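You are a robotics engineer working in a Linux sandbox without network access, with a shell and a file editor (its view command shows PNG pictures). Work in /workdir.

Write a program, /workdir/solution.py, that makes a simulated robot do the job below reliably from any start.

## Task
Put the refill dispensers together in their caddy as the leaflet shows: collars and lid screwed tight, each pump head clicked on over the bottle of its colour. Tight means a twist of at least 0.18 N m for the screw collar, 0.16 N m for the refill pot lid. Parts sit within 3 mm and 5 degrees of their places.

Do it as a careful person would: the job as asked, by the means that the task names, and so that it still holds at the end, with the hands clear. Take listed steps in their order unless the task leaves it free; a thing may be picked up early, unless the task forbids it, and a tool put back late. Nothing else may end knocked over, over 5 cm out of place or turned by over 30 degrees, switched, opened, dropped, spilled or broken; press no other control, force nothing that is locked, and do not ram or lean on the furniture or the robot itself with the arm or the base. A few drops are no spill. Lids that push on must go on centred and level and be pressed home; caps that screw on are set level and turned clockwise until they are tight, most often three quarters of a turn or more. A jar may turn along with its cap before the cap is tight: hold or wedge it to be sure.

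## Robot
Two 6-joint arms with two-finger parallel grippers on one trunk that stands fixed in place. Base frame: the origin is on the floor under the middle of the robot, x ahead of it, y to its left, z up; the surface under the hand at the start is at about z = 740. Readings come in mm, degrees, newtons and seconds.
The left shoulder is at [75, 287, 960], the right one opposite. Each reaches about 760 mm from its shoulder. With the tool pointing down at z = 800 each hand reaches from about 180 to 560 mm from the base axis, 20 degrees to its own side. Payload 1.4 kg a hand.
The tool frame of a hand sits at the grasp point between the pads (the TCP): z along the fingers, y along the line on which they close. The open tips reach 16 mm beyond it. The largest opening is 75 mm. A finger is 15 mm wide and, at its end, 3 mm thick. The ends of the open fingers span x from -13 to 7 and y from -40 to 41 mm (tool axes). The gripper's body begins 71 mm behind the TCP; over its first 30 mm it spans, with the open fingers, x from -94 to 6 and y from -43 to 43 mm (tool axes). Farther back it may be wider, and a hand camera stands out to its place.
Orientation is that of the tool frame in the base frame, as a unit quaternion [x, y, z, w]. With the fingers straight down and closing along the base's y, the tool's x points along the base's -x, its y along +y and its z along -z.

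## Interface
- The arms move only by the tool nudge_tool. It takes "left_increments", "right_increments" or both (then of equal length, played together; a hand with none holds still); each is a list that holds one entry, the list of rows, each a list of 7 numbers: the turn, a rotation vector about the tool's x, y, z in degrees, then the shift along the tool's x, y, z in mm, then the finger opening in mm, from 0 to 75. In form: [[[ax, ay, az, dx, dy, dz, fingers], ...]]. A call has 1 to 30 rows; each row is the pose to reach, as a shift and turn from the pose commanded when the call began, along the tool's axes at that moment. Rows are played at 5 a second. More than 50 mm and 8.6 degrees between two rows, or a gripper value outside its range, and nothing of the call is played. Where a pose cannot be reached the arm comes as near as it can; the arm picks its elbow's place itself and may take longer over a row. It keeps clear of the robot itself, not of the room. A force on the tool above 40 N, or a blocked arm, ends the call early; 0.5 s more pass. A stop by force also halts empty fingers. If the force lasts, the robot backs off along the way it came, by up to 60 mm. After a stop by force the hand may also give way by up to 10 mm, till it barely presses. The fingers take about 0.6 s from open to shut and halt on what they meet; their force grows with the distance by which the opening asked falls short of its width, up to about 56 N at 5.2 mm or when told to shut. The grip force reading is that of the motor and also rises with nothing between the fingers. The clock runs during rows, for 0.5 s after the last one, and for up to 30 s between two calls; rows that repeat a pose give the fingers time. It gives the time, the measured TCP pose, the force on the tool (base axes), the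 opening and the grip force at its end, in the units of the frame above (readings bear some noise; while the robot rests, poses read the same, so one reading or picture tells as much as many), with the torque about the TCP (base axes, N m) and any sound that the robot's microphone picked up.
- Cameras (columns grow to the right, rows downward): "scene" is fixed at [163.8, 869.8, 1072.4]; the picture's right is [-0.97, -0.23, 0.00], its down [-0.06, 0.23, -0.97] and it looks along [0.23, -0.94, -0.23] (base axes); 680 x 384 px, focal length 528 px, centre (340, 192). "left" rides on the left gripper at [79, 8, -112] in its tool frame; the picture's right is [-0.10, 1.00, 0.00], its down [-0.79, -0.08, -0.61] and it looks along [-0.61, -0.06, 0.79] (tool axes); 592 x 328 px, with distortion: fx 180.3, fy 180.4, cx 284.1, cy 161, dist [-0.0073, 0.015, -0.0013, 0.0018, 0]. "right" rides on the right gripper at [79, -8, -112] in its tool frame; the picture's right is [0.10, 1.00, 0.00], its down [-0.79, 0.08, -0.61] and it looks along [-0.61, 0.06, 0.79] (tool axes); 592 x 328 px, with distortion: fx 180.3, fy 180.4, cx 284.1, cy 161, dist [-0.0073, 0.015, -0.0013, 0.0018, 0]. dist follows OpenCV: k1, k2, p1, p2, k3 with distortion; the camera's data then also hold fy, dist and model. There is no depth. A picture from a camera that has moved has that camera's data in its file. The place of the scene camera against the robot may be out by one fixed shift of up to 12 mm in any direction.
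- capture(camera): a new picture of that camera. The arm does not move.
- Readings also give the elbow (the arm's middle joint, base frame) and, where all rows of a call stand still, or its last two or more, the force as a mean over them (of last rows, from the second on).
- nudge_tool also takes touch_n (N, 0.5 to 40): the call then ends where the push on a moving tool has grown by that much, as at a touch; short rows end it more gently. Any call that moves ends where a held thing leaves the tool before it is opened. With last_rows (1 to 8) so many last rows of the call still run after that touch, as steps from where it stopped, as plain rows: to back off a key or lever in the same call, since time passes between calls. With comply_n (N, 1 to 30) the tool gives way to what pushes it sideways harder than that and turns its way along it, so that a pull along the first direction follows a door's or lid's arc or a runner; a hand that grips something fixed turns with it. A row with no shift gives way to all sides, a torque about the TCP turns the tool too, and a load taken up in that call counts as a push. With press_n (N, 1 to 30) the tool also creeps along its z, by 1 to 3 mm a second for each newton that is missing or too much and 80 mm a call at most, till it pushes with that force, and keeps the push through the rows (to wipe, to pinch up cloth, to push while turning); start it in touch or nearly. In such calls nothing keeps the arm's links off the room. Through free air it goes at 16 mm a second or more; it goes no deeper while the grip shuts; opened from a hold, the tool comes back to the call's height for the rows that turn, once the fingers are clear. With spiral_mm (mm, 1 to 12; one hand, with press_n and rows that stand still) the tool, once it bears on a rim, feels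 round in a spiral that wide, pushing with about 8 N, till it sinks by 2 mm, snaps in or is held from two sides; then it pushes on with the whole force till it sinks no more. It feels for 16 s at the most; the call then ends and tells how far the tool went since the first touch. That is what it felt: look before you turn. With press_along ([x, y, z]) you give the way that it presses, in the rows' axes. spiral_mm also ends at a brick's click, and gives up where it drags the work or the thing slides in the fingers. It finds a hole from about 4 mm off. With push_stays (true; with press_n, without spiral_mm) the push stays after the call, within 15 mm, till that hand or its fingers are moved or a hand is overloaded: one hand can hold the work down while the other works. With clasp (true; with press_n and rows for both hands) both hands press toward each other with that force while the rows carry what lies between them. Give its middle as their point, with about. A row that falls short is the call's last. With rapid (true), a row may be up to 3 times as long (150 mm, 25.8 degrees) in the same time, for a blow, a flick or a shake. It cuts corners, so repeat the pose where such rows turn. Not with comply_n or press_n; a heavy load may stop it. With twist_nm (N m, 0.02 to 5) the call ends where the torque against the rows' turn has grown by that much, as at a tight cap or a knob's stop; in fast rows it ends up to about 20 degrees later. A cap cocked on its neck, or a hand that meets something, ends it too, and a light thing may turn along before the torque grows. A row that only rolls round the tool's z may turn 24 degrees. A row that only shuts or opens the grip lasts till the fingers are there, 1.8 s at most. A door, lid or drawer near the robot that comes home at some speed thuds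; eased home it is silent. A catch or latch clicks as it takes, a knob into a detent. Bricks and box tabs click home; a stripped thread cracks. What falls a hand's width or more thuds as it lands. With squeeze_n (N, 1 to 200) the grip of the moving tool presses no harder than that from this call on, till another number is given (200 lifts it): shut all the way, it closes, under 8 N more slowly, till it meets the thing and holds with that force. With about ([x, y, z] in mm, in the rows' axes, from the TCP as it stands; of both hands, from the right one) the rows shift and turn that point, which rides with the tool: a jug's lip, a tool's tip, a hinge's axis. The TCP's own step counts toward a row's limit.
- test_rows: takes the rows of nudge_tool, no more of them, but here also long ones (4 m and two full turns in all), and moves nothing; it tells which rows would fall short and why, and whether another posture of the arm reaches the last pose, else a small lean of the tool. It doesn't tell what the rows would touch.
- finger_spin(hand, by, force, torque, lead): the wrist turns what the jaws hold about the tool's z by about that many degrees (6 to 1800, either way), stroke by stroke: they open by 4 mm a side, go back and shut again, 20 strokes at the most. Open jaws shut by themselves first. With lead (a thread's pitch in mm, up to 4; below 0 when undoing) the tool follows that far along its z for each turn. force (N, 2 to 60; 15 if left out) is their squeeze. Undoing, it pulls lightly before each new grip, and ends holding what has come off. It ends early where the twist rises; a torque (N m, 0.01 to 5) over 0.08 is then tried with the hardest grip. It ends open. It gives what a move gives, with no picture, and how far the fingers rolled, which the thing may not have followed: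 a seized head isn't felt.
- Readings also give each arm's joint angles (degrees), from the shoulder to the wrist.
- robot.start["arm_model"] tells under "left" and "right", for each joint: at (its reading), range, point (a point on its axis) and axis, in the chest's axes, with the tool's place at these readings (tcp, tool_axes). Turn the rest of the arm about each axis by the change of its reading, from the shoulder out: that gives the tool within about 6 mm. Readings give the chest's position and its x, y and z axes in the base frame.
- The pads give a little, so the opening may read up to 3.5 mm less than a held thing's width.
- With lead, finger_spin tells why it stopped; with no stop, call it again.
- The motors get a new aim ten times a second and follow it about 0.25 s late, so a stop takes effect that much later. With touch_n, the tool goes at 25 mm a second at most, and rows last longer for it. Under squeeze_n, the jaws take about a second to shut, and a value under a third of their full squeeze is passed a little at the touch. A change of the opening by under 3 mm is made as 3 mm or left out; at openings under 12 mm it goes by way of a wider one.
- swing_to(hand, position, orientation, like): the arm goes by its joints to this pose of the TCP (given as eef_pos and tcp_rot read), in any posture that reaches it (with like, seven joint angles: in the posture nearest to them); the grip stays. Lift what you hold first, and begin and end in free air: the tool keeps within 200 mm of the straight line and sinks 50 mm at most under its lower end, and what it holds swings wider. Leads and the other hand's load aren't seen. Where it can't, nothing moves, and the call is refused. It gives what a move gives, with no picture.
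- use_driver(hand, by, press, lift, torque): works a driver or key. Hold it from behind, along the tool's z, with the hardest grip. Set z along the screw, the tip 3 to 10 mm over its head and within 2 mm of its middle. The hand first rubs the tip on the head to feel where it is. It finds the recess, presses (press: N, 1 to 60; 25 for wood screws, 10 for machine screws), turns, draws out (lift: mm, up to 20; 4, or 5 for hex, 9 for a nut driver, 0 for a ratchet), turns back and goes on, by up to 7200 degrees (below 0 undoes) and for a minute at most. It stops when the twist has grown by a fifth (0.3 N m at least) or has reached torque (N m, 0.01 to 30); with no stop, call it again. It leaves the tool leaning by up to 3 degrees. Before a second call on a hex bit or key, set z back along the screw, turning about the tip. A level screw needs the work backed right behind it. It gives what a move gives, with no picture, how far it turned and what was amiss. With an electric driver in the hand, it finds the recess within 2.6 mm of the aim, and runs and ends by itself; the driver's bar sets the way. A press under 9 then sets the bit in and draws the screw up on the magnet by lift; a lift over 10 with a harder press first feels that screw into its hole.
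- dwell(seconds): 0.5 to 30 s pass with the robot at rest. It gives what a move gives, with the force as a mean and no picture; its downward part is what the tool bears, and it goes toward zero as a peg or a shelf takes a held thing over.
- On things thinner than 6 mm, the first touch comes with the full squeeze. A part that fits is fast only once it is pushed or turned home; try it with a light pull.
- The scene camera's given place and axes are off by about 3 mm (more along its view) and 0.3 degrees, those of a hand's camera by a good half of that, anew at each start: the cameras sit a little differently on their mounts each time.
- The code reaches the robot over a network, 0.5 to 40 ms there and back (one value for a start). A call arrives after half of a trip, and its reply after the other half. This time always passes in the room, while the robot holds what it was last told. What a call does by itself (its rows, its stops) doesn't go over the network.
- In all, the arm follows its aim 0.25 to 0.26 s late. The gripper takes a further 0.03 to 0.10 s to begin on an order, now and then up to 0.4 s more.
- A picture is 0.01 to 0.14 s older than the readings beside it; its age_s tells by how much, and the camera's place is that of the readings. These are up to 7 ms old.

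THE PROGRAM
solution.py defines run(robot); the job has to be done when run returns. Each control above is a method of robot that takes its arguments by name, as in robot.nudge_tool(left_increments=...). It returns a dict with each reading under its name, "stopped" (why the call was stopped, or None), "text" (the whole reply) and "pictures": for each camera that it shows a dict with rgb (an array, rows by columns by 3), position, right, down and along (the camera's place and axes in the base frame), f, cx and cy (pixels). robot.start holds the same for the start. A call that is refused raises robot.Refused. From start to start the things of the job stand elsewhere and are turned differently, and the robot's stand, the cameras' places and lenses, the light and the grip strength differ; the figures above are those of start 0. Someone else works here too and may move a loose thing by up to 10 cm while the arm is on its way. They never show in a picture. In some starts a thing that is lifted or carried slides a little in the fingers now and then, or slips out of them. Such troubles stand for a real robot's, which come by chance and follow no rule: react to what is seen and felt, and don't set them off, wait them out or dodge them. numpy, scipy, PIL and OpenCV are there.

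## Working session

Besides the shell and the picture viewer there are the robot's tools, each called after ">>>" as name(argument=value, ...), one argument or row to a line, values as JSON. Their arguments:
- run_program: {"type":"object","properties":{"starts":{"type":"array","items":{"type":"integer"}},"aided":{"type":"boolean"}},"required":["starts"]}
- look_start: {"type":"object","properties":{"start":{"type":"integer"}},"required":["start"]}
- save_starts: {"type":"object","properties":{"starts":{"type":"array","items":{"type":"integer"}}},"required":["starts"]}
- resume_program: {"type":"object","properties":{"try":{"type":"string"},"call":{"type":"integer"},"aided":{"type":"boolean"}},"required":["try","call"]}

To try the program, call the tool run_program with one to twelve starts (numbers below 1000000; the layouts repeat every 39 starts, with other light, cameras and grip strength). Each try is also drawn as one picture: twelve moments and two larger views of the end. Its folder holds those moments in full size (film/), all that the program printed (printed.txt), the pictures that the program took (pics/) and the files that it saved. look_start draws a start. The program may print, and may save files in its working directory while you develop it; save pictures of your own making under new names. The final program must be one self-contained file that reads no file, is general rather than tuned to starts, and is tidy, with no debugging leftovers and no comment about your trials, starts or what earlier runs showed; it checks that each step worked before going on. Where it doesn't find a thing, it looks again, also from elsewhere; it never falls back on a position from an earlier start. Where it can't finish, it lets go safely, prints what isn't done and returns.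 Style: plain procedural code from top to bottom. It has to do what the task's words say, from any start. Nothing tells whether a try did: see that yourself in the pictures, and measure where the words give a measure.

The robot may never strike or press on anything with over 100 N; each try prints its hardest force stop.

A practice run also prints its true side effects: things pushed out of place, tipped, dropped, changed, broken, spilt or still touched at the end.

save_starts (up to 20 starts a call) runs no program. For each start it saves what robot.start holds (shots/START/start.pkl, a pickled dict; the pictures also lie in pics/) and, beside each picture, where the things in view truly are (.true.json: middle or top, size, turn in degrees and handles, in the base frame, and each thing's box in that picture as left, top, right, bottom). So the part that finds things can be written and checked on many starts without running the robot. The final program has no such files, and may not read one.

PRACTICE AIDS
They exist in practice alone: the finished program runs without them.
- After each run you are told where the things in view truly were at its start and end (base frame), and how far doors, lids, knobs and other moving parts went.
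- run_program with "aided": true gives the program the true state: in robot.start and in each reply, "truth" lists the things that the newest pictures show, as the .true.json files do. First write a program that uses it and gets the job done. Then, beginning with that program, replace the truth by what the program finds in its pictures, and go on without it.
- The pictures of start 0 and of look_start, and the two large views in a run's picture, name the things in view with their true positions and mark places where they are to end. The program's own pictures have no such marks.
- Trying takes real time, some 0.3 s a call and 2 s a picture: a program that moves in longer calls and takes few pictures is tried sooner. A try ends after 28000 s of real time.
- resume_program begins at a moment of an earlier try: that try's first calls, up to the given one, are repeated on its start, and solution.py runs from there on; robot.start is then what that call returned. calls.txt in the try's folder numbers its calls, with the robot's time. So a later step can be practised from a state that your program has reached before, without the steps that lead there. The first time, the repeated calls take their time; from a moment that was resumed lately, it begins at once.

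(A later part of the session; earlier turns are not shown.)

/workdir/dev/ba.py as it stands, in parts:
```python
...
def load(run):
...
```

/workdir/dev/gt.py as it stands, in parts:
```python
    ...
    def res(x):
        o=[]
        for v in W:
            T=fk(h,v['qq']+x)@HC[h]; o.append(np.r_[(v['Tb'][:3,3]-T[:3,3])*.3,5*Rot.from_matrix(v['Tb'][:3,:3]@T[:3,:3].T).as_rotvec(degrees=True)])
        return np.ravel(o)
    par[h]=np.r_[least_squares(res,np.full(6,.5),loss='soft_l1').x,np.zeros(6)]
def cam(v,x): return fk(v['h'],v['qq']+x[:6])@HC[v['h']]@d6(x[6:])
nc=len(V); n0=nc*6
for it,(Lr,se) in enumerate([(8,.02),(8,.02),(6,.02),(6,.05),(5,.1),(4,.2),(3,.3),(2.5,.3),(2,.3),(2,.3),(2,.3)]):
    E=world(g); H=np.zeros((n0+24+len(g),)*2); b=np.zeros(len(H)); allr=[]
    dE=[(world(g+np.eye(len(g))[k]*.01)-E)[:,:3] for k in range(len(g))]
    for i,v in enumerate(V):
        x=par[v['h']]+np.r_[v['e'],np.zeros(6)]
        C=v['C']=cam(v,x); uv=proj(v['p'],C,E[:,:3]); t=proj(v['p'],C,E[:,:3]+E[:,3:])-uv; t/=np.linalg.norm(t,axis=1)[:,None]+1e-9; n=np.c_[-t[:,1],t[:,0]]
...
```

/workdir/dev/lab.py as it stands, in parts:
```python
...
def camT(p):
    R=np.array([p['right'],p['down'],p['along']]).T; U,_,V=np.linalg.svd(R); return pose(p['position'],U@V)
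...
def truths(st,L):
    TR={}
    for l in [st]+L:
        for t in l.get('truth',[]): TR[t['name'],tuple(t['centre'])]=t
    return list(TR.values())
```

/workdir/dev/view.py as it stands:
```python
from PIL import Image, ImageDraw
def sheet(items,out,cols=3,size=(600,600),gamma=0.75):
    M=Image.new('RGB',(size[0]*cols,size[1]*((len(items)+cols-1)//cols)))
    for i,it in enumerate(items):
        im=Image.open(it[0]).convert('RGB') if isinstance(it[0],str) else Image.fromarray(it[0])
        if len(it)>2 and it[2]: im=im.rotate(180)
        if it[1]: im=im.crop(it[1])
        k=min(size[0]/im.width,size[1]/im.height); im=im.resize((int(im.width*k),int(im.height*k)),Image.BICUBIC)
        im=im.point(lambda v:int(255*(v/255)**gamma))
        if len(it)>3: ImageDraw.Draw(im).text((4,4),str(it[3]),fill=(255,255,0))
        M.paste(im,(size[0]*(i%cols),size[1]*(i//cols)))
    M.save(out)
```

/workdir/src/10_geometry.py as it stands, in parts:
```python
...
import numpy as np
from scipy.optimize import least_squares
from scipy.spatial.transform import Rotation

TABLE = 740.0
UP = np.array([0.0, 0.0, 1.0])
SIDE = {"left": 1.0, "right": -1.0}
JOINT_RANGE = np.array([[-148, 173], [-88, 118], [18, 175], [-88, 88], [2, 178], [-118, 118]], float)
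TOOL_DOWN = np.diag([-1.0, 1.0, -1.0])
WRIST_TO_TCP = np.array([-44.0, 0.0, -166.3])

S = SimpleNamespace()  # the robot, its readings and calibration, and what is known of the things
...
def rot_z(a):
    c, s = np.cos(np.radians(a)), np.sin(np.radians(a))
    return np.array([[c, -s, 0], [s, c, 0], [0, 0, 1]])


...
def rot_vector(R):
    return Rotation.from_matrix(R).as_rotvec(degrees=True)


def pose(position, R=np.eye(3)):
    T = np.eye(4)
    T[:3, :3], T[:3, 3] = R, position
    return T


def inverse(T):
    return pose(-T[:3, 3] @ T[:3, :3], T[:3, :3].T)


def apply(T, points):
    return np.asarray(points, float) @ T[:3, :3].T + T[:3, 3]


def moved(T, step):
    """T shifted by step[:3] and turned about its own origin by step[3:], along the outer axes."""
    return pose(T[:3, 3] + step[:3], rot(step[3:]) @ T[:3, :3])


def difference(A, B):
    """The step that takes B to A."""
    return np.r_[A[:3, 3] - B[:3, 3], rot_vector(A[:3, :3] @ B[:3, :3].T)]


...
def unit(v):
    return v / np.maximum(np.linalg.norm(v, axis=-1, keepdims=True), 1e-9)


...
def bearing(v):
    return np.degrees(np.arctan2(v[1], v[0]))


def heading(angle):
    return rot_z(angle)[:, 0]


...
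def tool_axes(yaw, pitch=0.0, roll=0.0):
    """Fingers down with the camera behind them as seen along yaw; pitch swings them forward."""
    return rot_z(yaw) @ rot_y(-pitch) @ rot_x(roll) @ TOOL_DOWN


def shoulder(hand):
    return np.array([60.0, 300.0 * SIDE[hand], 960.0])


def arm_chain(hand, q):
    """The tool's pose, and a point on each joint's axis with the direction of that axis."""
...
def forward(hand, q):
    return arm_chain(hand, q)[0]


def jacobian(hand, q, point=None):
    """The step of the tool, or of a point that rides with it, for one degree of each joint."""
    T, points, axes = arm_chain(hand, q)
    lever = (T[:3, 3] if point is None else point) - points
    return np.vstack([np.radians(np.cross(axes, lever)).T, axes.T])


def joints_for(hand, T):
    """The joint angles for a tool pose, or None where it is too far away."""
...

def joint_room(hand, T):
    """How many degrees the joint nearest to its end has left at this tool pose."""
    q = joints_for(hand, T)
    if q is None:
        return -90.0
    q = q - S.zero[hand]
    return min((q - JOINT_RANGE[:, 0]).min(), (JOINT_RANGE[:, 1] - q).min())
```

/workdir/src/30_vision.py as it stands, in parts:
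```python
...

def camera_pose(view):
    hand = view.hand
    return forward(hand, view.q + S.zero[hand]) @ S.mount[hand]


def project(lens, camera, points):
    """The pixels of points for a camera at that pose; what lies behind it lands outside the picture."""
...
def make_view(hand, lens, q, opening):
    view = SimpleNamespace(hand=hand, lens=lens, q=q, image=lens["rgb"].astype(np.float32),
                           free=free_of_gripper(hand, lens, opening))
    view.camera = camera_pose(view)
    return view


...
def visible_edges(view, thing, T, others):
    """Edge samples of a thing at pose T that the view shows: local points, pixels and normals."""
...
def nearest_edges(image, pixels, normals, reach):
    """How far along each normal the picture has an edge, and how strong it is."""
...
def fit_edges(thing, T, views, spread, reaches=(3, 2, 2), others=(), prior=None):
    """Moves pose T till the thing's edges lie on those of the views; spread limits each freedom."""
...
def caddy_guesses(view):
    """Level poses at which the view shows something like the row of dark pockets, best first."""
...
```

```bash
cd /workdir; python3 - <<'E'
import re
s=open('src/10_geometry.py').read()
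i=s.index('def joint_room')
s=s[:i]+'''def tool_at(hand, q):
    """Where the tool truly is at these joint readings."""
    return S.stand[hand] @ forward(hand, q + S.zero[hand])


def joints_at(hand, T):
    """The joint readings at which the tool truly is at this pose, or None."""
    q = joints_for(hand, inverse(S.stand[hand]) @ T)
    return None if q is None else q - S.zero[hand]


def joint_room(q):
    """How many degrees the joint nearest to its end has left."""
    return -90.0 if q is None else min((q - JOINT_RANGE[:, 0]).min(), (JOINT_RANGE[:, 1] - q).min())


'''
open('src/10_geometry.py','w').write(s)
s=open('src/30_vision.py').read()
s=s.replace('''    hand = view.hand
    return forward(hand, view.q + S.zero[hand]) @ S.mount[hand]
''','''    return tool_at(view.hand, view.q) @ S.mount[view.hand]
''')
open('src/30_vision.py','w').write(s)
E
cat > src/40_motion.py <<'E'
# ---------------------------------------------------------------- moving

def read_pose(reply, hand):
    return pose(reply[hand + "_eef_pos"], Rotation.from_quat(reply[hand + "_tcp_rot"]).as_matrix())


def take(reply):
    """Keeps a reply's readings, and follows on which side of its backlash each joint lies."""
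    S.reading = reply
    for hand in SIDE:
        q = np.delete(reply[hand + "_joint angles"], 2)
        J = jacobian(hand, q)
        weighted = J.T * [0.15, 0.15, 0.15, 0.6, 0.6, 0.6]
        q = q + np.linalg.solve(weighted @ J + np.eye(6), weighted @ difference(read_pose(reply, hand), forward(hand, q)))
        S.slack[hand] = np.clip(S.slack[hand] - (q - S.q.get(hand, q)), -BACKLASH, BACKLASH)
        S.q[hand] = q
    return reply


def tool(hand):
    return tool_at(hand, S.q[hand] + S.slack[hand])


def aim(hand):
    return tool_at(hand, S.aim[hand])


def width(hand):
    return S.reading[hand + "_width"]


def play(hand, joints, opening=None, **options):
    """Runs the arm through a list of joint readings; tells why it stopped early, or None."""
    if opening is not None:
        S.opening[hand] = float(opening)
    for first in range(0, len(joints), 30):
        back = inverse(forward(hand, S.aim[hand]))
        steps = [back @ forward(hand, q) for q in joints[first:first + 30]]
        rows = [[*rot_vector(D[:3, :3]).tolist(), *D[:3, 3].tolist(), S.opening[hand]] for D in steps]
        reply = take(S.robot.nudge_tool(**{hand + "_increments": [rows]}, **options))
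        S.aim[hand] = joints[first:first + 30][-1]
        if reply["stopped"] or "out of reach" in reply["text"]:
            S.aim[hand] = S.q[hand]
            return reply["stopped"] or "out of reach"
    return None


def eased(count):
    """Shares of a way that begins and ends gently."""
    t = np.arange(1, count + 1) / count
    return t - 0.7 * np.sin(2 * np.pi * t) / (2 * np.pi)


def straight(hand, A, B, pace=30.0):
    """The joints along a straight way at up to pace mm a row, or None where it leaves the reach."""
    step = difference(B, A)
    count = int(np.ceil(1.7 * max(np.linalg.norm(step[:3]) / pace, np.linalg.norm(step[3:]) / 7.0, 0.1)))
    joints = [joints_at(hand, moved(A, share * step)) for share in eased(count)]
    return joints if min(map(joint_room, joints)) > 0 else None


def sweep(hand, a, b):
    """The joints from a to b, each turning evenly."""
    poses = [forward(hand, a + share * (b - a)) for share in np.linspace(0, 1, 7)]
    steps = np.array([difference(B, A) for A, B in zip(poses, poses[1:])])
    rows = max(np.linalg.norm(steps[:, :3], axis=1).max() / 44, np.linalg.norm(steps[:, 3:], axis=1).max() / 8, 0.1)
    return [a + share * (b - a) for share in eased(int(np.ceil(1.7 * 6 * rows)))]


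def go(hand, T, opening=None, pace=30.0, **options):
    joints = straight(hand, aim(hand), T, pace)
    if joints is None:
        return "out of reach"
    return play(hand, joints + joints[-1:], opening, **options)


def set_fingers(hand, opening, **options):
    return play(hand, [S.aim[hand]] * 2, opening, **options)


def look(hand):
    lens = S.robot.capture(camera=hand)["pictures"][hand]
    return make_view(hand, lens, S.q[hand] + S.slack[hand], width(hand))


def begin(robot):
    S.robot, S.q, S.things = robot, {}, []
    S.slack = {hand: np.zeros(6) for hand in SIDE}
    S.zero = {hand: np.zeros(6) for hand in SIDE}
    S.stand = {hand: np.eye(4) for hand in SIDE}
    S.mount = {hand: nominal_mount(hand) for hand in SIDE}
    take(robot.start)
    S.aim = dict(S.q)
    S.opening = {hand: 75.0 for hand in SIDE}


E
python3 - <<'E'
s=open('/workdir/src/10_geometry.py').read()
s=s.replace('''WRIST_TO_TCP =''','''BACKLASH = np.array([0.12, 0.0, 0.0, 0.0, 0.05, 0.0])
WRIST_TO_TCP =''',1)
open('/workdir/src/10_geometry.py','w').write(s)
s=open('/workdir/src/30_vision.py').read()
s=s.replace('''def camera_pose(view):''','''def nominal_mount(hand):
    s = SIDE[hand]
    right, along = unit(np.array([-0.0975 * s, 0.9952, 0])), unit(np.array([-0.6094, -0.0599 * s, 0.7906]))
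    down = unit(np.cross(along, right))
    return pose([79.0, 7.7 * s, -112.3], np.c_[np.cross(down, along), down, along])


def camera_pose(view):''',1)
open('/workdir/src/30_vision.py','w').write(s)
E
cat > dev/build.py <<'E'
"""build.py [extra files...] : solution.py = src/*.py + extras"""
import glob,sys
out=''.join(open(f).read().rstrip('\n')+'\n\n\n' for f in sorted(glob.glob('/workdir/src/*.py'))+sys.argv[1:]).rstrip('\n')+'\n'
compile(out,'solution.py','exec'); open('/workdir/solution.py','w').write(out); print(len(out.split('\n')),'lines')
E
cat > tmp/a.py <<'E'
exec(open('dev/lab.py').read())
import json
for n in (0,3,5,9,17,22):
    st=pickle.load(open(f'shots/{n}/start.pkl','rb'))
    for h in SIDE:
        M=inverse(read_pose(st,h))@camT(st['pictures'][h]); p=st['pictures'][h]
        print(n,h,difference(M,nominal_mount(h)),st[h+'_eef_pos'],p['f'],p['cx'],p['cy'],np.round(p['dist']*100,2))
E
python3 tmp/a.py; ls tmp
```

```text
0 left [-0.97 -0.73  0.32  0.   -0.04 -0.05] [261.9, 75.3, 1006.2] 180.3 284.1 161.0 [-0.73  1.5  -0.13  0.18  0.  ]
0 right [-0.79  0.83 -0.44  0.02  0.01  0.08] [253.0, -474.4, 972.2] 180.3 284.1 161.0 [-0.73  1.5  -0.13  0.18  0.  ]
3 left [ 0.9  -1.06  0.49  0.11 -0.03  0.02] [277.1, 442.8, 970.6] 180.3 284.1 161.0 [-0.73  1.5  -0.13  0.18  0.  ]
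3 right [-1.   -0.55 -0.16  0.1  -0.02  0.08] [244.3, -485.2, 1014.7] 180.3 284.1 161.0 [-0.73  1.5  -0.13  0.18  0.  ]
5 left [ 1.06 -0.67  0.42  0.   -0.04  0.03] [274.9, 444.8, 971.3] 180.3 284.1 161.0 [-0.73  1.5  -0.13  0.18  0.  ]
5 right [-0.81 -0.58 -0.7  -0.02 -0.03  0.06] [246.7, -481.1, 993.8] 180.3 284.1 161.0 [-0.73  1.5  -0.13  0.18  0.  ]
9 left [-0.98  1.16  0.38  0.19  0.03  0.02] [294.5, 405.6, 970.4] 180.3 284.1 161.0 [-0.73  1.5  -0.13  0.18  0.  ]
9 right [ 0.73  0.88 -0.38  0.12  0.03  0.04] [343.5, -247.3, 972.6] 180.3 284.1 161.0 [-0.73  1.5  -0.13  0.18  0.  ]
17 left [-0.05 -1.    0.13  0.05  0.05 -0.  ] [306.3, 377.1, 972.4] 180.3 284.1 161.0 [-0.73  1.5  -0.13  0.18  0.  ]
17 right [-0.72  0.19 -0.21  0.1   0.07  0.09] [341.7, -343.1, 973.0] 180.3 284.1 161.0 [-0.73  1.5  -0.13  0.18  0.  ]
22 left [-0.93  0.5   0.33 -0.17 -0.02  0.09] [296.9, 404.0, 994.2] 180.3 284.1 161.0 [-0.73  1.5  -0.13  0.18  0.  ]
22 right [ 0.39  0.94 -0.8  -0.03  0.02  0.17] [302.7, -253.8, 972.5] 180.3 284.1 161.0 [-0.73  1.5  -0.13  0.18  0.  ]
a.png
a.py
b.png
ba_005_start3.pkl
ba_005_start5.pkl
ba_005_start7.pkl
cf_005_start3.pkl
cf_005_start5.pkl
cf_005_start7.pkl
gt_005_start3.pkl
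gt_005_start5.pkl
gt_005_start7.pkl
m0.png
m18.png
m27.png
m36.png
m9.png
mask.png
med_left.png
med_right.png
t.py
tab.py
```

```bash
cd /workdir; export OMP_NUM_THREADS=1 OPENBLAS_NUM_THREADS=1; cat > tmp/a.py <<'E'
exec(open('dev/lab.py').read())
S.zero={};S.stand={};S.mount={}
for n in (3,5,7):
    st,V,g,par,HC=pickle.load(open(f'tmp/gt_005_start{n}.pkl','rb'))
    for h in SIDE:
        S.zero[h]=par[h][:6]; S.stand[h]=np.eye(4); S.mount[h]=nominal_mount(h)
        cad=SimpleNamespace(kind='caddy'); T0=pose([g[0],g[1],740],rot_z(g[2]))
        H=np.zeros((5,5)); b=np.zeros(5); cnt=0
        for v in V:
            if v['h']!=h: continue
            w=make_view(h,v['p'],v['qq'],75)
            f=fit_edges(cad,T0,[w],[20,20,15,4,4,6],(6,4,3,2,2))
            if f.count<90 or f.match<.85: continue
            P,uv,nn=visible_edges(w,cad,f.T,()); d,s=nearest_edges(w.image,uv,nn,2); W=np.clip(s/22,0,1)**2/(1+(d/.4)**2)/.3**2
            A=[100*((project(w.lens,w.camera,apply(moved(f.T,.01*e),P))-uv)*nn).sum(1) for e in np.eye(6)]
            c=uv+.5-[w.lens['cx'],w.lens['cy']]; r2=(c**2).sum(1)/180**2
            B=np.array([(c*nn).sum(1)/100,c[:,1]*nn[:,1]/100,nn[:,0],nn[:,1],(c*nn).sum(1)*r2/100]).T; A=np.array(A).T
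            AA=np.linalg.inv(A.T@(A*W[:,None])); Bp=B-A@AA@(A.T@(B*W[:,None]))
            H+=Bp.T@(Bp*W[:,None]); b+=Bp.T@(W*d); cnt+=1
        print(n,h,cnt,'f%,aspect%,cx,cy,k1%',np.linalg.solve(H,b),np.sqrt(np.diag(np.linalg.inv(H))))
E
python3 tmp/a.py
```

```text
3 left 42 f%,aspect%,cx,cy,k1% [-0.42 -0.12 -0.21 -0.69 -0.18] [0.67 0.8  0.38 2.31 0.19]
3 right 41 f%,aspect%,cx,cy,k1% [-1.3  -0.72  0.72 -1.68 -0.38] [0.88 1.17 0.52 3.06 0.25]
5 left 42 f%,aspect%,cx,cy,k1% [-0.24  0.03  0.11 -1.    0.19] [0.55 0.57 0.33 1.77 0.17]
5 right 39 f%,aspect%,cx,cy,k1% [-1.    0.13 -0.35 -0.72 -0.59] [0.44 0.58 0.48 1.36 0.2 ]
7 left 27 f%,aspect%,cx,cy,k1% [-0.88 -0.9  -1.56 -0.99 -0.37] [1.   1.03 0.97 2.24 0.48]
7 right 40 f%,aspect%,cx,cy,k1% [-1.52  0.15  0.21  0.27 -0.99] [0.73 0.92 0.3  2.66 0.21]
```

```bash
cd /workdir; export OMP_NUM_THREADS=1 OPENBLAS_NUM_THREADS=1; cat > tmp/a.py <<'E'
exec(open('dev/lab.py').read())
S.zero={};S.stand={};S.mount={}
def sag(h,q):
    T,P,A=arm_chain(h,q)
    coms=[((P[1]+P[2])/2,1.2,2),((P[2]+P[3])/2,1.0,3),(P[4],.7,4),(apply(T,[-30,0,-110]),.8,6)]
    t=np.zeros(6); M=np.zeros(3)
    for c,m,n in coms:
        F=-UP*m*9.81; t[:n]+=(np.cross((c-P[:n])/1000,F)*A[:n]).sum(1); M+=np.cross((c-P[0])/1000,F)
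    return t,M
for n in (3,5,7):
    st,V,g,par,HC=pickle.load(open(f'tmp/gt_005_start{n}.pkl','rb'))
    _,L=pickle.load(open(f'runs/005_start{n}/log.pkl','rb')); t=[t for t in truths(st,L) if t['name']=='bottle caddy'][0]
    D={}
    for h in SIDE:
        S.zero[h]=par[h][:6]; S.stand[h]=np.eye(4); S.mount[h]=nominal_mount(h)
        cad=SimpleNamespace(kind='caddy'); T0=pose([g[0],g[1],740],rot_z(g[2])); D[h]=[]
        for v in V:
            if v['h']!=h: continue
            w=make_view(h,v['p'],v['qq']-BACKLASH*np.sign(v['dq']),75)
            f=fit_edges(cad,T0,[w],[20,20,15,4,4,6],(6,4,3,2,2))
            if f.count<90 or f.match<.85: continue
            C=np.linalg.inv(f.information)+np.diag([.4,.4,.3,.06,.06,.06])**2
            D[h].append((w.q,w.camera,f.T,np.linalg.cholesky(np.linalg.inv(C)).T,*sag(h,w.q)))
    for name,sd in dict(basic=[3]*6+[1e-3]*6+[1.2]*3+[.15]*3+[1e-4]*7, focal=[3]*6+[1e-3]*6+[1.2]*3+[.15]*3+[2]+[1e-4]*6, sag=[3]*6+[1e-3]*6+[1.2]*3+[.15]*3+[1e-4]+[.5]*5+[1e-4],
                        tilt=[3]*6+[1e-3]*6+[1.2]*3+[.15]*3+[1e-4]+[.5]*6, base=[3]*6+[4]*3+[.6]*3+[1.2]*3+[.15]*3+[1e-4]*7,all=[3]*6+[4]*3+[.6]*3+[1.2]*3+[.15]*3+[2]+[.5]*6).items():
        sd=np.array(sd)
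        for h in SIDE:
            Tc=pose([*t['centre'][:2],740],rot_z(t['yaw']))
            def res(x):
                o=[]; y=x[25:]; TT=moved(Tc,np.r_[y[0],y[1],0,0,0,y[2]])
                for q,cam,T,Lc,tau,M in D[h]:
                    sh=shoulder(h); B=pose(sh)@moved(np.eye(4),x[6:12]+np.r_[0,0,0,M*x[24]])@pose(-sh)
                    C=B@forward(h,q+x[:6]+tau*np.r_[0,x[19:24]])@moved(nominal_mount(h),x[12:18])
                    P=inverse(C)@TT; P[2,3]/=1+x[18]/100
                    o.append(Lc@difference(cam@P,T))
                return np.r_[np.ravel(o),x/np.r_[sd,.4,.4,.3]]
            r=least_squares(res,np.zeros(28),loss='soft_l1',max_nfev=8); x=r.x
            print(n,h,name,'cost %.0f/%d'%(r.cost,len(D[h])*6),x[:6],x[6:12] if sd[6]>1 else '',x[12:18],x[18:25],x[25:])
E
timeout 550 python3 tmp/a.py
```

```text
3 left basic cost 252/252 [ 1.23 -0.05  0.01 -1.57  2.37  0.14]  [ 0.28 -0.28  0.07 -0.04 -0.37  0.37] [-0.  0.  0.  0.  0. -0.  0.] [ 0.52 -0.05 -0.87]
3 right basic cost 357/246 [-1.03  0.72  0.58  0.32 -1.47  3.  ]  [ 0.05  0.36 -0.07 -0.92 -0.54  2.05] [-0. -0.  0.  0. -0.  0. -0.] [-0.26  0.04 -1.01]
3 left focal cost 218/252 [ 1.21  0.01 -0.01 -1.65  2.37  0.16]  [ 0.27 -0.28  0.09 -0.06 -0.38  0.33] [-0.21  0.    0.    0.    0.   -0.    0.  ] [ 0.51 -0.05 -0.84]
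3 right focal cost 351/246 [-1.11  0.83  0.34  0.25 -1.4   2.43]  [-0.04  0.16 -0.03 -0.91 -0.43  2.  ] [ 0.02 -0.    0.    0.   -0.    0.   -0.  ] [-0.23 -0.01 -0.3 ]
3 left sag cost 432/252 [ 1.01 -0.24 -0.01 -1.31  2.35  0.07]  [ 0.15 -0.2   0.12  0.08 -0.22  0.31] [-0.   -0.01  0.01  0.39  0.2   0.02 -0.  ] [ 0.34  0.   -0.55]
3 right sag cost 504/246 [-1.08  0.31 -0.09  0.06 -1.04  2.09]  [-0.14  0.08 -0.03 -0.93 -0.31  1.89] [ 0.   -0.02  0.16  0.51  0.03 -0.01  0.  ] [-0.15 -0.05  0.46]
3 left tilt cost 789/252 [ 0.3   0.01 -0.03 -0.58  1.3  -0.26]  [ 0.05 -0.05  0.08 -0.59 -0.1   0.35] [ 0.   -0.19 -0.14  0.05  0.06  0.01  0.16] [0.06 0.   0.04]
3 right tilt cost 456/246 [-1.1   0.25 -0.1   0.12 -1.1   2.01]  [-0.13  0.09 -0.04 -1.01 -0.35  1.8 ] [ 0.    0.03  0.09  0.45  0.01 -0.01  0.02] [-0.15 -0.06  0.53]
3 left base cost 184/252 [ 0.62 -0.33  0.04 -1.7   2.27 -0.07] [-0.88  0.36 -0.26  0.44 -0.14 -0.59] [ 0.48 -0.02 -0.1   0.12 -0.22  0.05] [-0.  0.  0.  0. -0. -0.  0.] [ 0.8  -0.33 -1.01]
3 right base cost 278/246 [-0.58  1.1   0.42  0.48 -1.95  2.84] [ 0.37  0.16 -0.04 -1.01 -1.17 -0.56] [-0.09  0.32 -0.01 -0.93 -0.19  2.  ] [-0. -0. -0.  0.  0. -0. -0.] [-0.33 -0.15 -0.71]
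3 left all cost 318/252 [ 0.7  -0.4  -0.04 -1.1   2.31  0.16] [-0.36 -0.02 -0.17  0.47  0.3  -0.69] [ 0.16 -0.2   0.06  0.09 -0.18  0.24] [-0.11 -0.19 -0.14  0.36  0.14  0.02  0.19] [ 0.34  0.02 -0.91]
3 right all cost 247/246 [-0.47  0.39 -0.09  0.05 -1.35  2.5 ] [ 0.2   0.08  0.01 -0.14 -0.38 -0.46] [-0.14  0.16 -0.05 -0.82 -0.4   2.09] [ 0.24 -0.05  0.19  0.53  0.12 -0.01  0.06] [-0.19 -0.08 -0.22]
5 left basic cost 228/252 [-0.16 -0.19  0.11  0.59 -0.14 -1.74]  [ 0.16  0.22 -0.2  -0.23  0.19  1.22] [-0.  0.  0.  0. -0. -0.  0.] [-0.12 -0.1   1.01]
5 right basic cost 1045/234 [ 0.15  0.92  0.98  0.86  0.58 -1.55]  [-0.09 -0.1   0.07  0.44 -0.34 -1.3 ] [ 0.  0.  0.  0. -0.  0.  0.] [-0.08  0.06 -1.12]
5 left focal cost 173/252 [-0.17  0.38 -0.15  0.61 -0.1  -1.92]  [ 0.01  0.26 -0.37 -0.14  0.01  1.09] [-0.6  0.   0.   0.  -0.  -0.   0. ] [-0.64  0.24  0.82]
5 right focal cost 1019/234 [ 0.15  0.87  0.99  0.92  0.56 -1.55]  [-0.08 -0.1   0.06  0.39 -0.32 -1.3 ] [ 0.25  0.    0.    0.   -0.   -0.    0.  ] [-0.08  0.07 -1.1 ]
5 left sag cost 478/252 [ 0.57 -0.18  0.    0.3   0.24 -1.16]  [ 0.02  0.08 -0.07 -0.31 -0.01  0.97] [-0.   -0.02  0.09  0.1  -0.02  0.    0.  ] [ 0.01 -0.03  0.71]
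5 right sag cost 1225/234 [ 0.37  0.08  0.05  0.2   0.36 -0.99]  [-0.07 -0.06  0.    0.42 -0.21 -0.84] [ 0.    0.09  0.37  0.07 -0.03  0.   -0.  ] [-0.05  0.02 -0.85]
5 left tilt cost 269/252 [ 0.22 -0.2  -0.06  0.35  0.07 -1.42]  [ 0.06  0.15 -0.11 -0.24  0.12  1.07] [-0.    0.19  0.08  0.3  -0.07  0.   -0.18] [-0.04 -0.07  0.89]
5 right tilt cost 1573/234 [ 0.36  0.07  0.06  0.16  0.25 -0.8 ]  [-0.06 -0.03  0.01  0.28 -0.19 -0.71] [ 0.    0.06  0.38  0.03 -0.02  0.    0.04] [-0.03  0.01 -0.66]
5 left base cost 145/252 [-0.06  0.42  0.05  0.47 -0.24 -2.02] [ 0.08  0.07  0.02  0.21 -0.52  0.06] [ 0.64  0.38 -0.55 -0.12  0.11  1.04] [-0.  0.  0.  0.  0. -0.  0.] [-0.07 -0.06  0.63]
5 right base cost 574/234 [-0.44  1.44  0.55  1.63 -0.21 -1.93] [ 0.5   0.32  0.13 -0.8  -0.65 -0.42] [-0.64  0.07  0.06  0.1  -0.05 -1.85] [ 0. -0. -0.  0. -0. -0. -0.] [-0.47 -0.3  -0.56]
5 left all cost 972/252 [ 0.41 -0.02  0.02  0.09  0.13 -0.7 ] [-0.    0.    0.01  0.09 -0.07 -0.4 ] [-0.01  0.03 -0.01 -0.19 -0.09  0.63] [-0.04  0.01  0.14 -0.    0.01  0.   -0.04] [ 0.  -0.   0.4]
5 right all cost 765/234 [-0.01  0.24 -0.02  0.43  0.19 -1.47] [ 0.17  0.01  0.06 -0.41 -0.49 -0.01] [-0.24 -0.1   0.02  0.42 -0.18 -1.19] [ 0.57  0.1   0.41  0.26 -0.13  0.   -0.07] [-0.17 -0.01 -0.98]
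7 left basic cost 484/162 [ 1.24 -0.4  -0.76 -2.47 -0.55  2.36]  [ 0.39  0.01  0.14 -0.29  0.41 -2.08] [-0.  0.  0.  0.  0.  0.  0.] [ 0.53 -0.36 -0.83]
7 right basic cost 383/240 [ 0.24 -0.63 -0.06 -1.18  0.44  0.54]  [ 0.42  0.17  0.01 -0.33  0.33  0.07] [-0.  0.  0.  0.  0.  0.  0.] [0.37 0.09 0.49]
7 left focal cost 448/162 [ 1.12 -0.48 -0.75 -2.38 -0.4   2.32]  [ 0.34  0.01  0.14 -0.27  0.34 -2.04] [-0.21  0.    0.    0.    0.    0.    0.  ] [ 0.52 -0.36 -0.92]
7 right focal cost 371/240 [ 0.25 -0.46 -0.09 -1.26  0.43  0.56]  [ 0.34  0.18  0.06 -0.3   0.23  0.09] [-0.43  0.    0.    0.    0.    0.    0.  ] [0.32 0.06 0.48]
7 left sag cost 1336/162 [-0.44  0.08 -0.12 -0.19 -0.03  0.69]  [-0.05  0.    0.02  0.01  0.07 -0.7 ] [ 0.    0.04 -0.51  0.11 -0.02 -0.    0.  ] [-0.04  0.01 -0.19]
7 right sag cost 459/240 [ 0.04 -0.15 -0.04 -0.5   0.19  0.4 ]  [ 0.16  0.1   0.02 -0.28  0.33  0.14] [-0.    0.01 -0.16  0.07  0.03  0.    0.  ] [0.11 0.   0.32]
7 left tilt cost 1785/162 [-0.16 -0.02 -0.11 -0.13  0.05  0.2 ]  [-0.02  0.01  0.01 -0.08 -0.02 -0.22] [ 0.    0.02 -0.55  0.   -0.01  0.    0.01] [-0.02  0.   -0.05]
7 right tilt cost 700/240 [-0.02 -0.   -0.04 -0.1   0.03  0.11]  [ 0.01  0.02  0.01 -0.05  0.06  0.07] [ 0.   -0.02 -0.18 -0.    0.   -0.    0.01] [ 0.   -0.01  0.07]
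7 left base cost 407/162 [ 0.51 -0.97 -1.08 -2.05 -0.55  2.29] [-0.54  0.42 -0.25  1.18  0.6  -0.49] [ 0.27 -0.02  0.08  0.37 -0.15 -2.  ] [-0.  0.  0.  0.  0. -0.  0.] [ 0.47 -0.38 -0.94]
7 right base cost 349/240 [ 0.13 -0.53 -0.18 -1.13  0.31  0.55] [-0.29 -0.06 -0.16 -0.21 -0.1   0.13] [ 0.35  0.16  0.02 -0.38  0.39  0.12] [-0.  0.  0.  0.  0.  0.  0.] [0.28 0.06 0.49]
7 left all cost 1745/162 [-0.16 -0.02 -0.11 -0.13  0.03  0.21] [ 0.02 -0.   -0.01  0.02  0.02  0.16] [-0.02  0.01  0.01 -0.07 -0.02 -0.22] [ 0.08 -0.01 -0.58  0.   -0.01 -0.   -0.01] [-0.02  0.   -0.05]
7 right all cost 714/240 [-0.01 -0.01 -0.03 -0.09  0.02  0.1 ] [-0.    0.01 -0.01 -0.02  0.02 -0.01] [ 0.01  0.02  0.01 -0.06  0.05  0.06] [ 0.01 -0.03 -0.17 -0.    0.   -0.    0.  ] [ 0.   -0.01  0.07]
```

```bash
cd /workdir; export OMP_NUM_THREADS=1 OPENBLAS_NUM_THREADS=1; python3 - <<'E'
s=open('tmp/a.py').read()
s=s.replace("""                return np.r_[np.ravel(o),x/np.r_[sd,.4,.4,.3]]
            r=least_squares(res,np.zeros(28),loss='soft_l1',max_nfev=8); x=r.x
""","""                return np.ravel(o)
            x=np.zeros(28); pw=1/np.r_[sd,.4,.4,.3]**2
            for it in range(5):
                r0=res(x)
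                if it<2: J=np.array([(res(x+e*1e-3)-r0)/1e-3 for e in np.eye(28)]).T
                w=np.ones(len(r0)) if it<2 else 1/(1+(r0/2)**2)
                x=x-np.linalg.solve(J.T@(J*w[:,None])+np.diag(pw),J.T@(w*r0)+pw*x)
            r=SimpleNamespace(cost=(4*np.log(1+(res(x)/2)**2)).sum()+(pw*x*x).sum())
""")
open('tmp/a.py','w').write(s)
E
timeout 550 python3 tmp/a.py
```

```text
3 left basic cost 342/252 [ 1.23  0.01  0.36 -2.24  2.35 -0.04]  [ 0.94 -0.43 -2.12  0.02 -0.43  0.02] [ 0.  0. -0.  0. -0. -0.  0.] [ 1.98 -1.2  -0.87]
3 right basic cost 338/246 [-1.46  0.41  0.67  0.55 -1.6   5.18]  [ 1.04  0.68 -0.45 -0.23 -0.49 -0.01] [ 0.  0.  0.  0. -0.  0.  0.] [-0.18  0.3  -1.63]
3 left focal cost 338/252 [ 1.21 -0.01  0.36 -2.23  2.34 -0.06]  [ 1.82 -0.39 -3.14  0.02 -0.43  0.02] [ 0.44  0.   -0.    0.   -0.   -0.    0.  ] [ 2.04 -1.25 -0.88]
3 right focal cost 338/246 [-1.47  0.41  0.65  0.58 -1.6   5.17]  [ 1.4   0.73 -0.73 -0.23 -0.5  -0.01] [ 0.14  0.    0.    0.   -0.    0.    0.  ] [-0.19  0.3  -1.63]
3 left sag cost 218/252 [ 1.17 -1.33  2.34 -2.6   2.29 -0.1 ]  [-0.36 -0.48 -1.14 -0.01 -0.22  0.02] [ 0.    0.08 -0.23  0.59  0.08 -0.19 -0.  ] [ 1.1  -0.54 -0.91]
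3 right sag cost 260/246 [-1.39 -0.59  0.22  0.68 -1.46  5.2 ]  [ 0.5   0.42  1.35 -0.26 -0.39 -0.  ] [0.   0.06 0.13 0.42 0.37 0.21 0.  ] [-0.91 -0.43 -1.57]
3 left tilt cost 217/252 [ 1.17 -1.17  2.34 -2.7   2.26 -0.09]  [-0.35 -0.45 -1.06 -0.01 -0.22  0.01] [ 0.    0.31 -0.22  0.59  0.22 -0.18 -0.22] [ 1.16 -0.55 -0.91]
3 right tilt cost 255/246 [-1.42 -0.85  0.18  0.82 -1.54  5.2 ]  [ 0.47  0.49  1.18 -0.26 -0.37 -0.  ] [ 0.   -0.34  0.11  0.39  0.2   0.17  0.39] [-0.96 -0.48 -1.58]
3 left base cost 188/252 [ 0.49  1.06  0.01 -2.33  2.36 -0.13] [-8.33 -2.69 -1.86 -0.15 -0.91 -0.02] [-0.96 -0.35 -2.7   0.03 -0.17  0.01] [0. 0. 0. 0. 0. 0. 0.] [ 0.08  0.03 -0.3 ]
3 right base cost 203/246 [-0.26  1.16 -0.17  1.21 -1.54  5.21] [ 4.69 -6.36 -4.33 -0.06 -0.96 -0.01] [-0.47  0.92 -1.68 -0.18 -0.23 -0.02] [ 0.  0.  0.  0. -0. -0.  0.] [-0.05  0.06 -0.37]
3 left all cost 114/252 [ 0.4   0.29  1.19 -2.61  2.32 -0.17] [-7.81 -3.32  0.69 -0.19 -0.92 -0.04] [-0.74 -0.32 -0.41  0.   -0.06  0.01] [ 0.21  0.06 -0.13  0.62  0.93 -0.03 -0.02] [ 0.08  0.03 -0.29]
3 right all cost 147/246 [-0.18  0.75  0.37  1.01 -1.36  5.23] [ 5.   -6.06 -1.97  0.17 -1.02 -0.03] [-0.05  0.65  0.43 -0.2  -0.18 -0.01] [ 0.21 -0.03 -0.06  0.68  0.62 -0.02  0.06] [-0.05  0.06 -0.36]
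5 left basic cost 325/252 [-0.11  0.54 -0.02  0.5  -0.05 -2.96]  [ 1.43 -1.25 -3.76 -0.09 -0.03  0.05] [-0.  0.  0.  0. -0. -0.  0.] [-1.52  0.75  0.74]
5 right basic cost 758/234 [-1.21  2.43 -1.92  3.86  0.39 -4.4 ]  [-4.15  5.26  0.1   0.15  0.2  -0.18] [ 0. -0.  0.  0. -0.  0. -0.] [-2.48 -2.3  -0.12]
5 left focal cost 324/252 [-0.11  0.54 -0.    0.48 -0.05 -2.96]  [ 1.19 -1.26 -3.57 -0.09 -0.02  0.05] [-0.1  0.   0.   0.  -0.  -0.   0. ] [-1.52  0.75  0.74]
5 right focal cost 723/234 [-1.34  2.39 -2.    3.96  0.31 -4.43]  [-0.11  5.84 -3.46  0.21  0.12 -0.2 ] [ 1.85 -0.    0.    0.    0.    0.   -0.  ] [-2.26 -2.08 -0.21]
5 left sag cost 245/252 [-0.08  0.19  0.03  0.77 -0.05 -2.97]  [ 1.7  -0.88 -1.11 -0.07 -0.02  0.04] [ 0.    0.02 -0.07  0.72  0.04 -0.16 -0.  ] [-1.43  0.7   0.72]
5 right sag cost 601/234 [-0.82  4.35 -4.27  5.01  0.65 -4.5 ]  [-3.12  2.15  3.21 -0.22  0.04 -0.08] [ 0.   -0.08 -0.01  1.25 -0.06  0.36  0.  ] [-1.55 -1.55  0.32]
5 left tilt cost 244/252 [-0.06  0.34  0.13  0.64 -0.05 -2.97]  [ 1.7  -0.85 -1.02 -0.07 -0.02  0.04] [ 0.    0.29 -0.07  0.74  0.21 -0.17 -0.26] [-1.42  0.65  0.71]
5 right tilt cost 587/234 [-0.95  3.68 -4.17  5.39  0.46 -4.51]  [-3.17  2.77  2.89 -0.15  0.07 -0.1 ] [ 0.   -1.17 -0.09  1.26 -0.54  0.24  1.05] [-1.5  -1.55  0.24]
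5 left base cost 195/252 [ 0.41  0.56 -0.48  1.06 -0.08 -2.95] [ 2.82  1.77 -5.48  0.23 -0.56 -0.02] [ 1.53 -0.27 -4.4   0.06 -0.05  0.02] [-0.  0.  0.  0.  0.  0.  0.] [-0.03 -0.02  0.14]
5 right base cost 201/234 [-0.69  0.9   0.07  3.91 -0.24 -3.91] [10.87  6.47 -5.75 -0.73 -1.11 -0.03] [-4.33  0.57  1.07 -0.14 -0.03 -0.02] [0. 0. 0. 0. 0. 0. 0.] [-0.11 -0.06 -0.14]
5 left all cost 129/252 [ 0.45  0.2   0.7   0.72 -0.1  -3.  ] [ 3.16  1.65 -2.32  0.17 -0.59  0.03] [ 1.29 -0.33 -1.01  0.04  0.01  0.02] [-0.16  0.08 -0.16  0.79  0.77 -0.02 -0.04] [-0.03 -0.02  0.12]
5 right all cost 167/234 [-0.78  0.42 -0.43  3.92 -0.13 -3.92] [10.97  6.6  -3.68 -0.42 -1.13  0.03] [-3.23  1.02  2.27 -0.06 -0.   -0.04] [ 0.43 -0.42  0.1   0.35  0.62  0.16  0.43] [-0.11 -0.07 -0.16]
7 left basic cost 597/162 [ 1.1  -0.56  0.47 -3.8  -0.05  5.03]  [ 7.77  2.4  -3.08  0.15 -0.33 -0.08] [-0.  0.  0.  0. -0.  0.  0.] [ 1.92 -2.34 -0.59]
7 right basic cost 336/240 [ 0.43 -0.72  0.91 -2.31  0.4   0.97]  [ 1.67  0.43 -2.23 -0.13 -0.12 -0.02] [-0.  0. -0.  0. -0.  0.  0.] [2.82 1.6  0.39]
7 left focal cost 526/162 [ 1.13 -0.79  1.29 -4.54 -0.15  5.34]  [ 2.67  1.81  1.54  0.01 -0.17 -0.07] [-2.43  0.    0.    0.   -0.    0.    0.  ] [ 1.55 -1.93 -0.34]
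7 right focal cost 335/240 [ 0.43 -0.73  0.94 -2.34  0.4   0.97]  [ 1.22  0.45 -1.79 -0.13 -0.12 -0.02] [-0.22  0.   -0.    0.   -0.    0.    0.  ] [2.81 1.59 0.39]
7 left sag cost 430/162 [ 1.   -3.05  2.07 -3.72 -0.24  4.89]  [ 3.03  2.48 -0.83  0.05  0.03 -0.09] [-0.    0.18 -0.11  0.99  0.78 -0.13  0.  ] [ 1.37 -1.6  -0.61]
7 right sag cost 194/240 [ 0.42 -2.23  2.99 -2.33  0.46  1.14]  [ 1.25  0.32 -0.66 -0.18  0.05 -0.01] [-0.    0.12 -0.34  0.93  0.76 -0.12  0.  ] [1.78 1.01 0.23]
7 left tilt cost 423/162 [ 0.93 -3.56  2.22 -3.45 -0.22  4.88]  [ 2.86  2.02 -1.03  0.01  0.05 -0.07] [-0.   -0.52 -0.18  1.03  0.29 -0.17  0.68] [ 1.39 -1.51 -0.54]
7 right tilt cost 177/240 [ 0.37 -2.81  3.17 -2.02  0.46  1.11]  [ 1.12  0.43 -1.4  -0.17  0.06 -0.01] [-0.   -0.85 -0.42  0.98  0.22 -0.15  0.94] [1.55 0.87 0.22]
7 left base cost 188/162 [ 0.3  -0.05 -0.28 -3.94 -0.66  4.69] [-14.22   5.35   0.9    0.75  -0.06  -0.01] [ 1.86  1.26 -3.52  0.27 -0.15 -0.05] [-0.  0.  0. -0.  0. -0.  0.] [ 0.14 -0.05 -0.41]
7 right base cost 143/240 [ 0.23  0.83  0.17 -2.51  0.46  1.08] [-8.9  -1.86 -0.8   0.21 -0.89  0.01] [-0.28  0.19 -3.13 -0.19  0.15 -0.  ] [0. 0. 0. 0. 0. 0. 0.] [0.09 0.02 0.11]
7 left all cost 137/162 [ 0.27 -0.42  0.26 -4.19 -0.6   4.83] [-14.31   6.02   2.97   0.57  -0.2   -0.13] [ 0.63  0.85 -1.88  0.15  0.03 -0.04] [-0.06 -0.08 -0.02  0.23  1.38 -0.16  0.11] [ 0.14 -0.06 -0.33]
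7 right all cost 108/240 [ 0.14 -0.49  1.47 -2.28  0.44  1.1 ] [-6.9  -1.51  0.15  0.22 -0.61  0.06] [ 0.4   0.41 -0.97 -0.17  0.17 -0.01] [ 0.07 -0.19 -0.22  0.7   0.78 -0.07  0.24] [0.07 0.02 0.05]
```

```bash
cd /workdir; python3 - <<'E'
s=open('src/10_geometry.py').read()
old=s[s.index('def tool_at'):s.index('def joint_room')]
new='''def sag(q):
    """How far the wrist gives way under the hand's weight."""
    return np.array([0, 0, 0, np.sin(np.radians(q[1:4].sum())), 0.35 * np.cos(np.radians(q[4])), 0])


def tool_at(hand, q):
    """Where the tool truly is at these joint readings."""
    return S.stand[hand] @ forward(hand, q + sag(q) + S.zero[hand])


def joints_at(hand, T):
    """The joint readings at which the tool truly is at this pose, or None."""
    q = joints_for(hand, inverse(S.stand[hand]) @ T)
    return None if q is None else q - S.zero[hand] - sag(q - S.zero[hand])


'''
s=s.replace(old,new)
s=s.replace("from scipy.optimize import least_squares\n","")
open('src/10_geometry.py','w').write(s)
E
cat > src/50_calibration.py <<'E'
# ---------------------------------------------------------------- calibration

def polar_pose(hand, azimuth, radius, z, pitch=0.0, yaw=0.0):
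    """A tool pose given about the hand's own shoulder, with angles counted outward."""
    azimuth, yaw = SIDE[hand] * azimuth, SIDE[hand] * yaw
    place = shoulder(hand) + radius * heading(azimuth)
    return pose([place[0], place[1], z], tool_axes(azimuth + yaw, pitch))


def swing(hand, T, opening=None):
    joints = sweep(hand, S.aim[hand], joints_at(hand, T))
    return play(hand, joints + joints[-1:] * 2, opening)


def park(hand):
    swing(hand, polar_pose(hand, 10, 260, 1000))


def vantage(hand, target, distance, yaw=0.0, pitch=0.0, roll=0.0, lowest=900.0):
    """A pose in reach from which the hand's camera shows the target clear of the fingers."""
    outward = bearing(target - shoulder(hand))
    R = tool_axes(outward + yaw, pitch, roll)
    place = target - R @ (S.mount[hand][:3, 3] + distance * np.array([-0.33, 0.0, 0.94]))
    place[2] = max(place[2], lowest)
    for back in sorted(range(-200, 300, 10), key=abs):
        T = pose(place - back * heading(outward), R)
        if joint_room(joints_at(hand, T)) > 5 and T[0, 3] > 215:
            return T
    return None


def sight_caddy(view, guesses):
    """The caddy as one view shows it, starting from these poses, or None."""
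    caddy = SimpleNamespace(kind="caddy")
    spread = [20, 20, 15, 4, 4, 6]
    fits = [fit_edges(caddy, T, [view], spread, (6, 4, 3, 2, 2)) for T in guesses]
    best = max(fits, key=lambda fit: fit.match * (fit.count > 70))
    fits = [best] + [fit_edges(caddy, best.T @ pose([shift, 0, 0]), [view], spread, (4, 3, 2, 2)) for shift in (-62, 62)]
    best = max(fits, key=lambda fit: fit.match * (fit.count > 70))
    best.view, best.camera = view, view.camera
    return best if best.match > 0.8 and best.count > 70 else None


def set_errors(x):
    """Sets the arms' model from a list of errors: the trunk's, then each arm's seat, joints and camera."""
    chest = pose([0, 0, 960])
    trunk = chest @ moved(np.eye(4), x[:6]) @ inverse(chest)
    for hand, (seat, zero, mount) in zip(SIDE, x[6:42].reshape(2, 3, 6)):
        S.stand[hand] = trunk @ moved(pose(shoulder(hand)), seat) @ pose(-shoulder(hand))
        S.zero[hand] = zero
        S.mount[hand] = moved(nominal_mount(hand), mount)


def calibrate(sightings):
    """Fits the arms' errors so that all sightings show one caddy that stands level on the table."""
    first = sightings[0].T
    level = pose([first[0, 3], first[1, 3], TABLE], rot_z(bearing(first[:, 0])))
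    arm = [2, 2, 2, 0.3, 0.3, 0.01] + [1.2, 1.2, 1.2, 2.5, 2.5, 3] + [1, 1, 1, 0.15, 0.15, 0.15]
    stiffness = 1 / np.array([8, 6, 4, 0.5, 0.8, 0.8] + arm + arm + [100, 100, 30]) ** 2
    noise = np.diag([0.4, 0.4, 0.3, 0.06, 0.06, 0.06]) ** 2
    scales = [np.linalg.cholesky(np.linalg.inv(np.linalg.inv(s.information) + noise)).T for s in sightings]
    seen = [s.T if s.T[:3, 0] @ level[:3, 0] > 0 else s.T @ pose([0, 0, 0], rot_z(180)) for s in sightings]

    def misses(x):
        set_errors(x)
        caddy = moved(level, np.array([x[42], x[43], 0, 0, 0, x[44]]))
        return np.concatenate([scale @ difference(s.camera @ inverse(camera_pose(s.view)) @ caddy, T)
                               for s, scale, T in zip(sightings, scales, seen)])

    x = np.zeros(len(stiffness))
    for scale in (100, 30, 10, 5, 3, 2, 2):
        miss = misses(x)
        if scale > 4:
            J = np.array([misses(x + 0.001 * e) - miss for e in np.eye(len(x))]).T / 0.001
        weight = np.repeat(1 / (1 + (miss.reshape(-1, 6) ** 2).mean(1) / scale ** 2), 6)
        x -= np.linalg.solve(J.T @ (J * weight[:, None]) + np.diag(stiffness), J.T @ (weight * miss) + stiffness * x)
    miss = misses(x).reshape(-1, 6)
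    S.errors = x
    return moved(level, np.array([x[42], x[43], 0, 0, 0, x[44]])), np.sqrt((miss ** 2).mean(1))


def survey(hand):
    """Pictures of the hand's half of the table."""
    views = []
    for azimuth, radius, pitch in ((15, 330, 15), (-15, 330, 15), (-42, 340, 15), (-40, 250, 0), (0, 230, 0)):
        swing(hand, polar_pose(hand, azimuth, radius, 960, pitch))
        views.append(look(hand))
    return views


def study_caddy(hand, T):
    """Sightings of the caddy from postures that differ in every joint."""
    views, sightings = [], []
    for distance, yaw, pitch, roll in ((250, 0, 10, 0), (240, -60, 5, 20), (270, -25, 30, -20),
                                       (300, 0, 40, 0), (270, 25, 30, 20), (240, 60, 5, -20)):
        spot = vantage(hand, T[:3, 3] + UP * CADDY_TOP, distance, yaw, pitch, roll, lowest=920)
        if spot is not None:
            swing(hand, spot)
            views.append(look(hand))
            sighting = sight_caddy(views[-1], [T] + [guess for _, guess in caddy_guesses(views[-1])[:2]])
            sightings += [sighting] if sighting else []
    return views, sightings


E
cat > dev/dbg.py <<'E'
import pickle, time
LOG=[]; TRUTH={}
class Spy:
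    def __init__(s,robot): s.r=robot; s.start=robot.start; s.Refused=robot.Refused; s.note(robot.start)
    def note(s,r):
        for t in r.get('truth',[]) or []:
            k=t['name']
            if k in('pump insert','screw collar','pump head'):
                TRUTH[k]=[u for u in TRUTH.get(k,[]) if np.linalg.norm(np.subtract(u['centre'],t['centre']))>15]+[t]
            else: TRUTH[k]=[t]
    def __getattr__(s,name):
        def f(**k):
            r=getattr(s.r,name)(**k); s.note(r)
            LOG.append(dict(call=name,args=k,**{a:b for a,b in r.items()},q={h:S.q[h]+S.slack[h] for h in S.q},opening=dict(S.opening),n=len(LOG)+1)); return r
        return f
def dump(**k):
    pickle.dump(dict(start=S.robot.start,log=LOG,errors=getattr(S,'errors',None),truth=TRUTH,**k),open('log.pkl','wb'))
def truth_pose(t):
    return pose([t['centre'][0],t['centre'][1],t['foot_top_z'][0]],rot_z(t['yaw']))
np.set_printoptions(precision=2, suppress=True, linewidth=200)
E
cat > dev/x_survey.py <<'E'
def run(robot):
    begin(Spy(robot)); t0=time.process_time()
    try:
        views=[]
        park('right'); 
        for h in SIDE:
            views+=survey(h); park(h)
        ss=[sight_caddy(v,[g for _,g in caddy_guesses(v)[:3]]) for v in views]; ss=[s for s in ss if s]
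        ss.sort(key=lambda s:-s.match*min(s.count,150))
        print([(s.view.hand[0],s.count,round(s.match,2)) for s in ss])
        for h in SIDE:
            T,m=calibrate(ss)
            v,s=study_caddy(h,T); views+=v; ss+=s; park(h); print(h,len(v),[(a.count,round(a.match,2)) for a in s])
        T,m=calibrate(ss); print(m)
        print(T[:3,3],bearing(T[:,0]),TRUTH['bottle caddy'][0]['centre'],TRUTH['bottle caddy'][0]['yaw'],time.process_time()-t0)
    finally: dump()
E
python3 dev/build.py dev/dbg.py dev/x_survey.py
```

```text
653 lines
```

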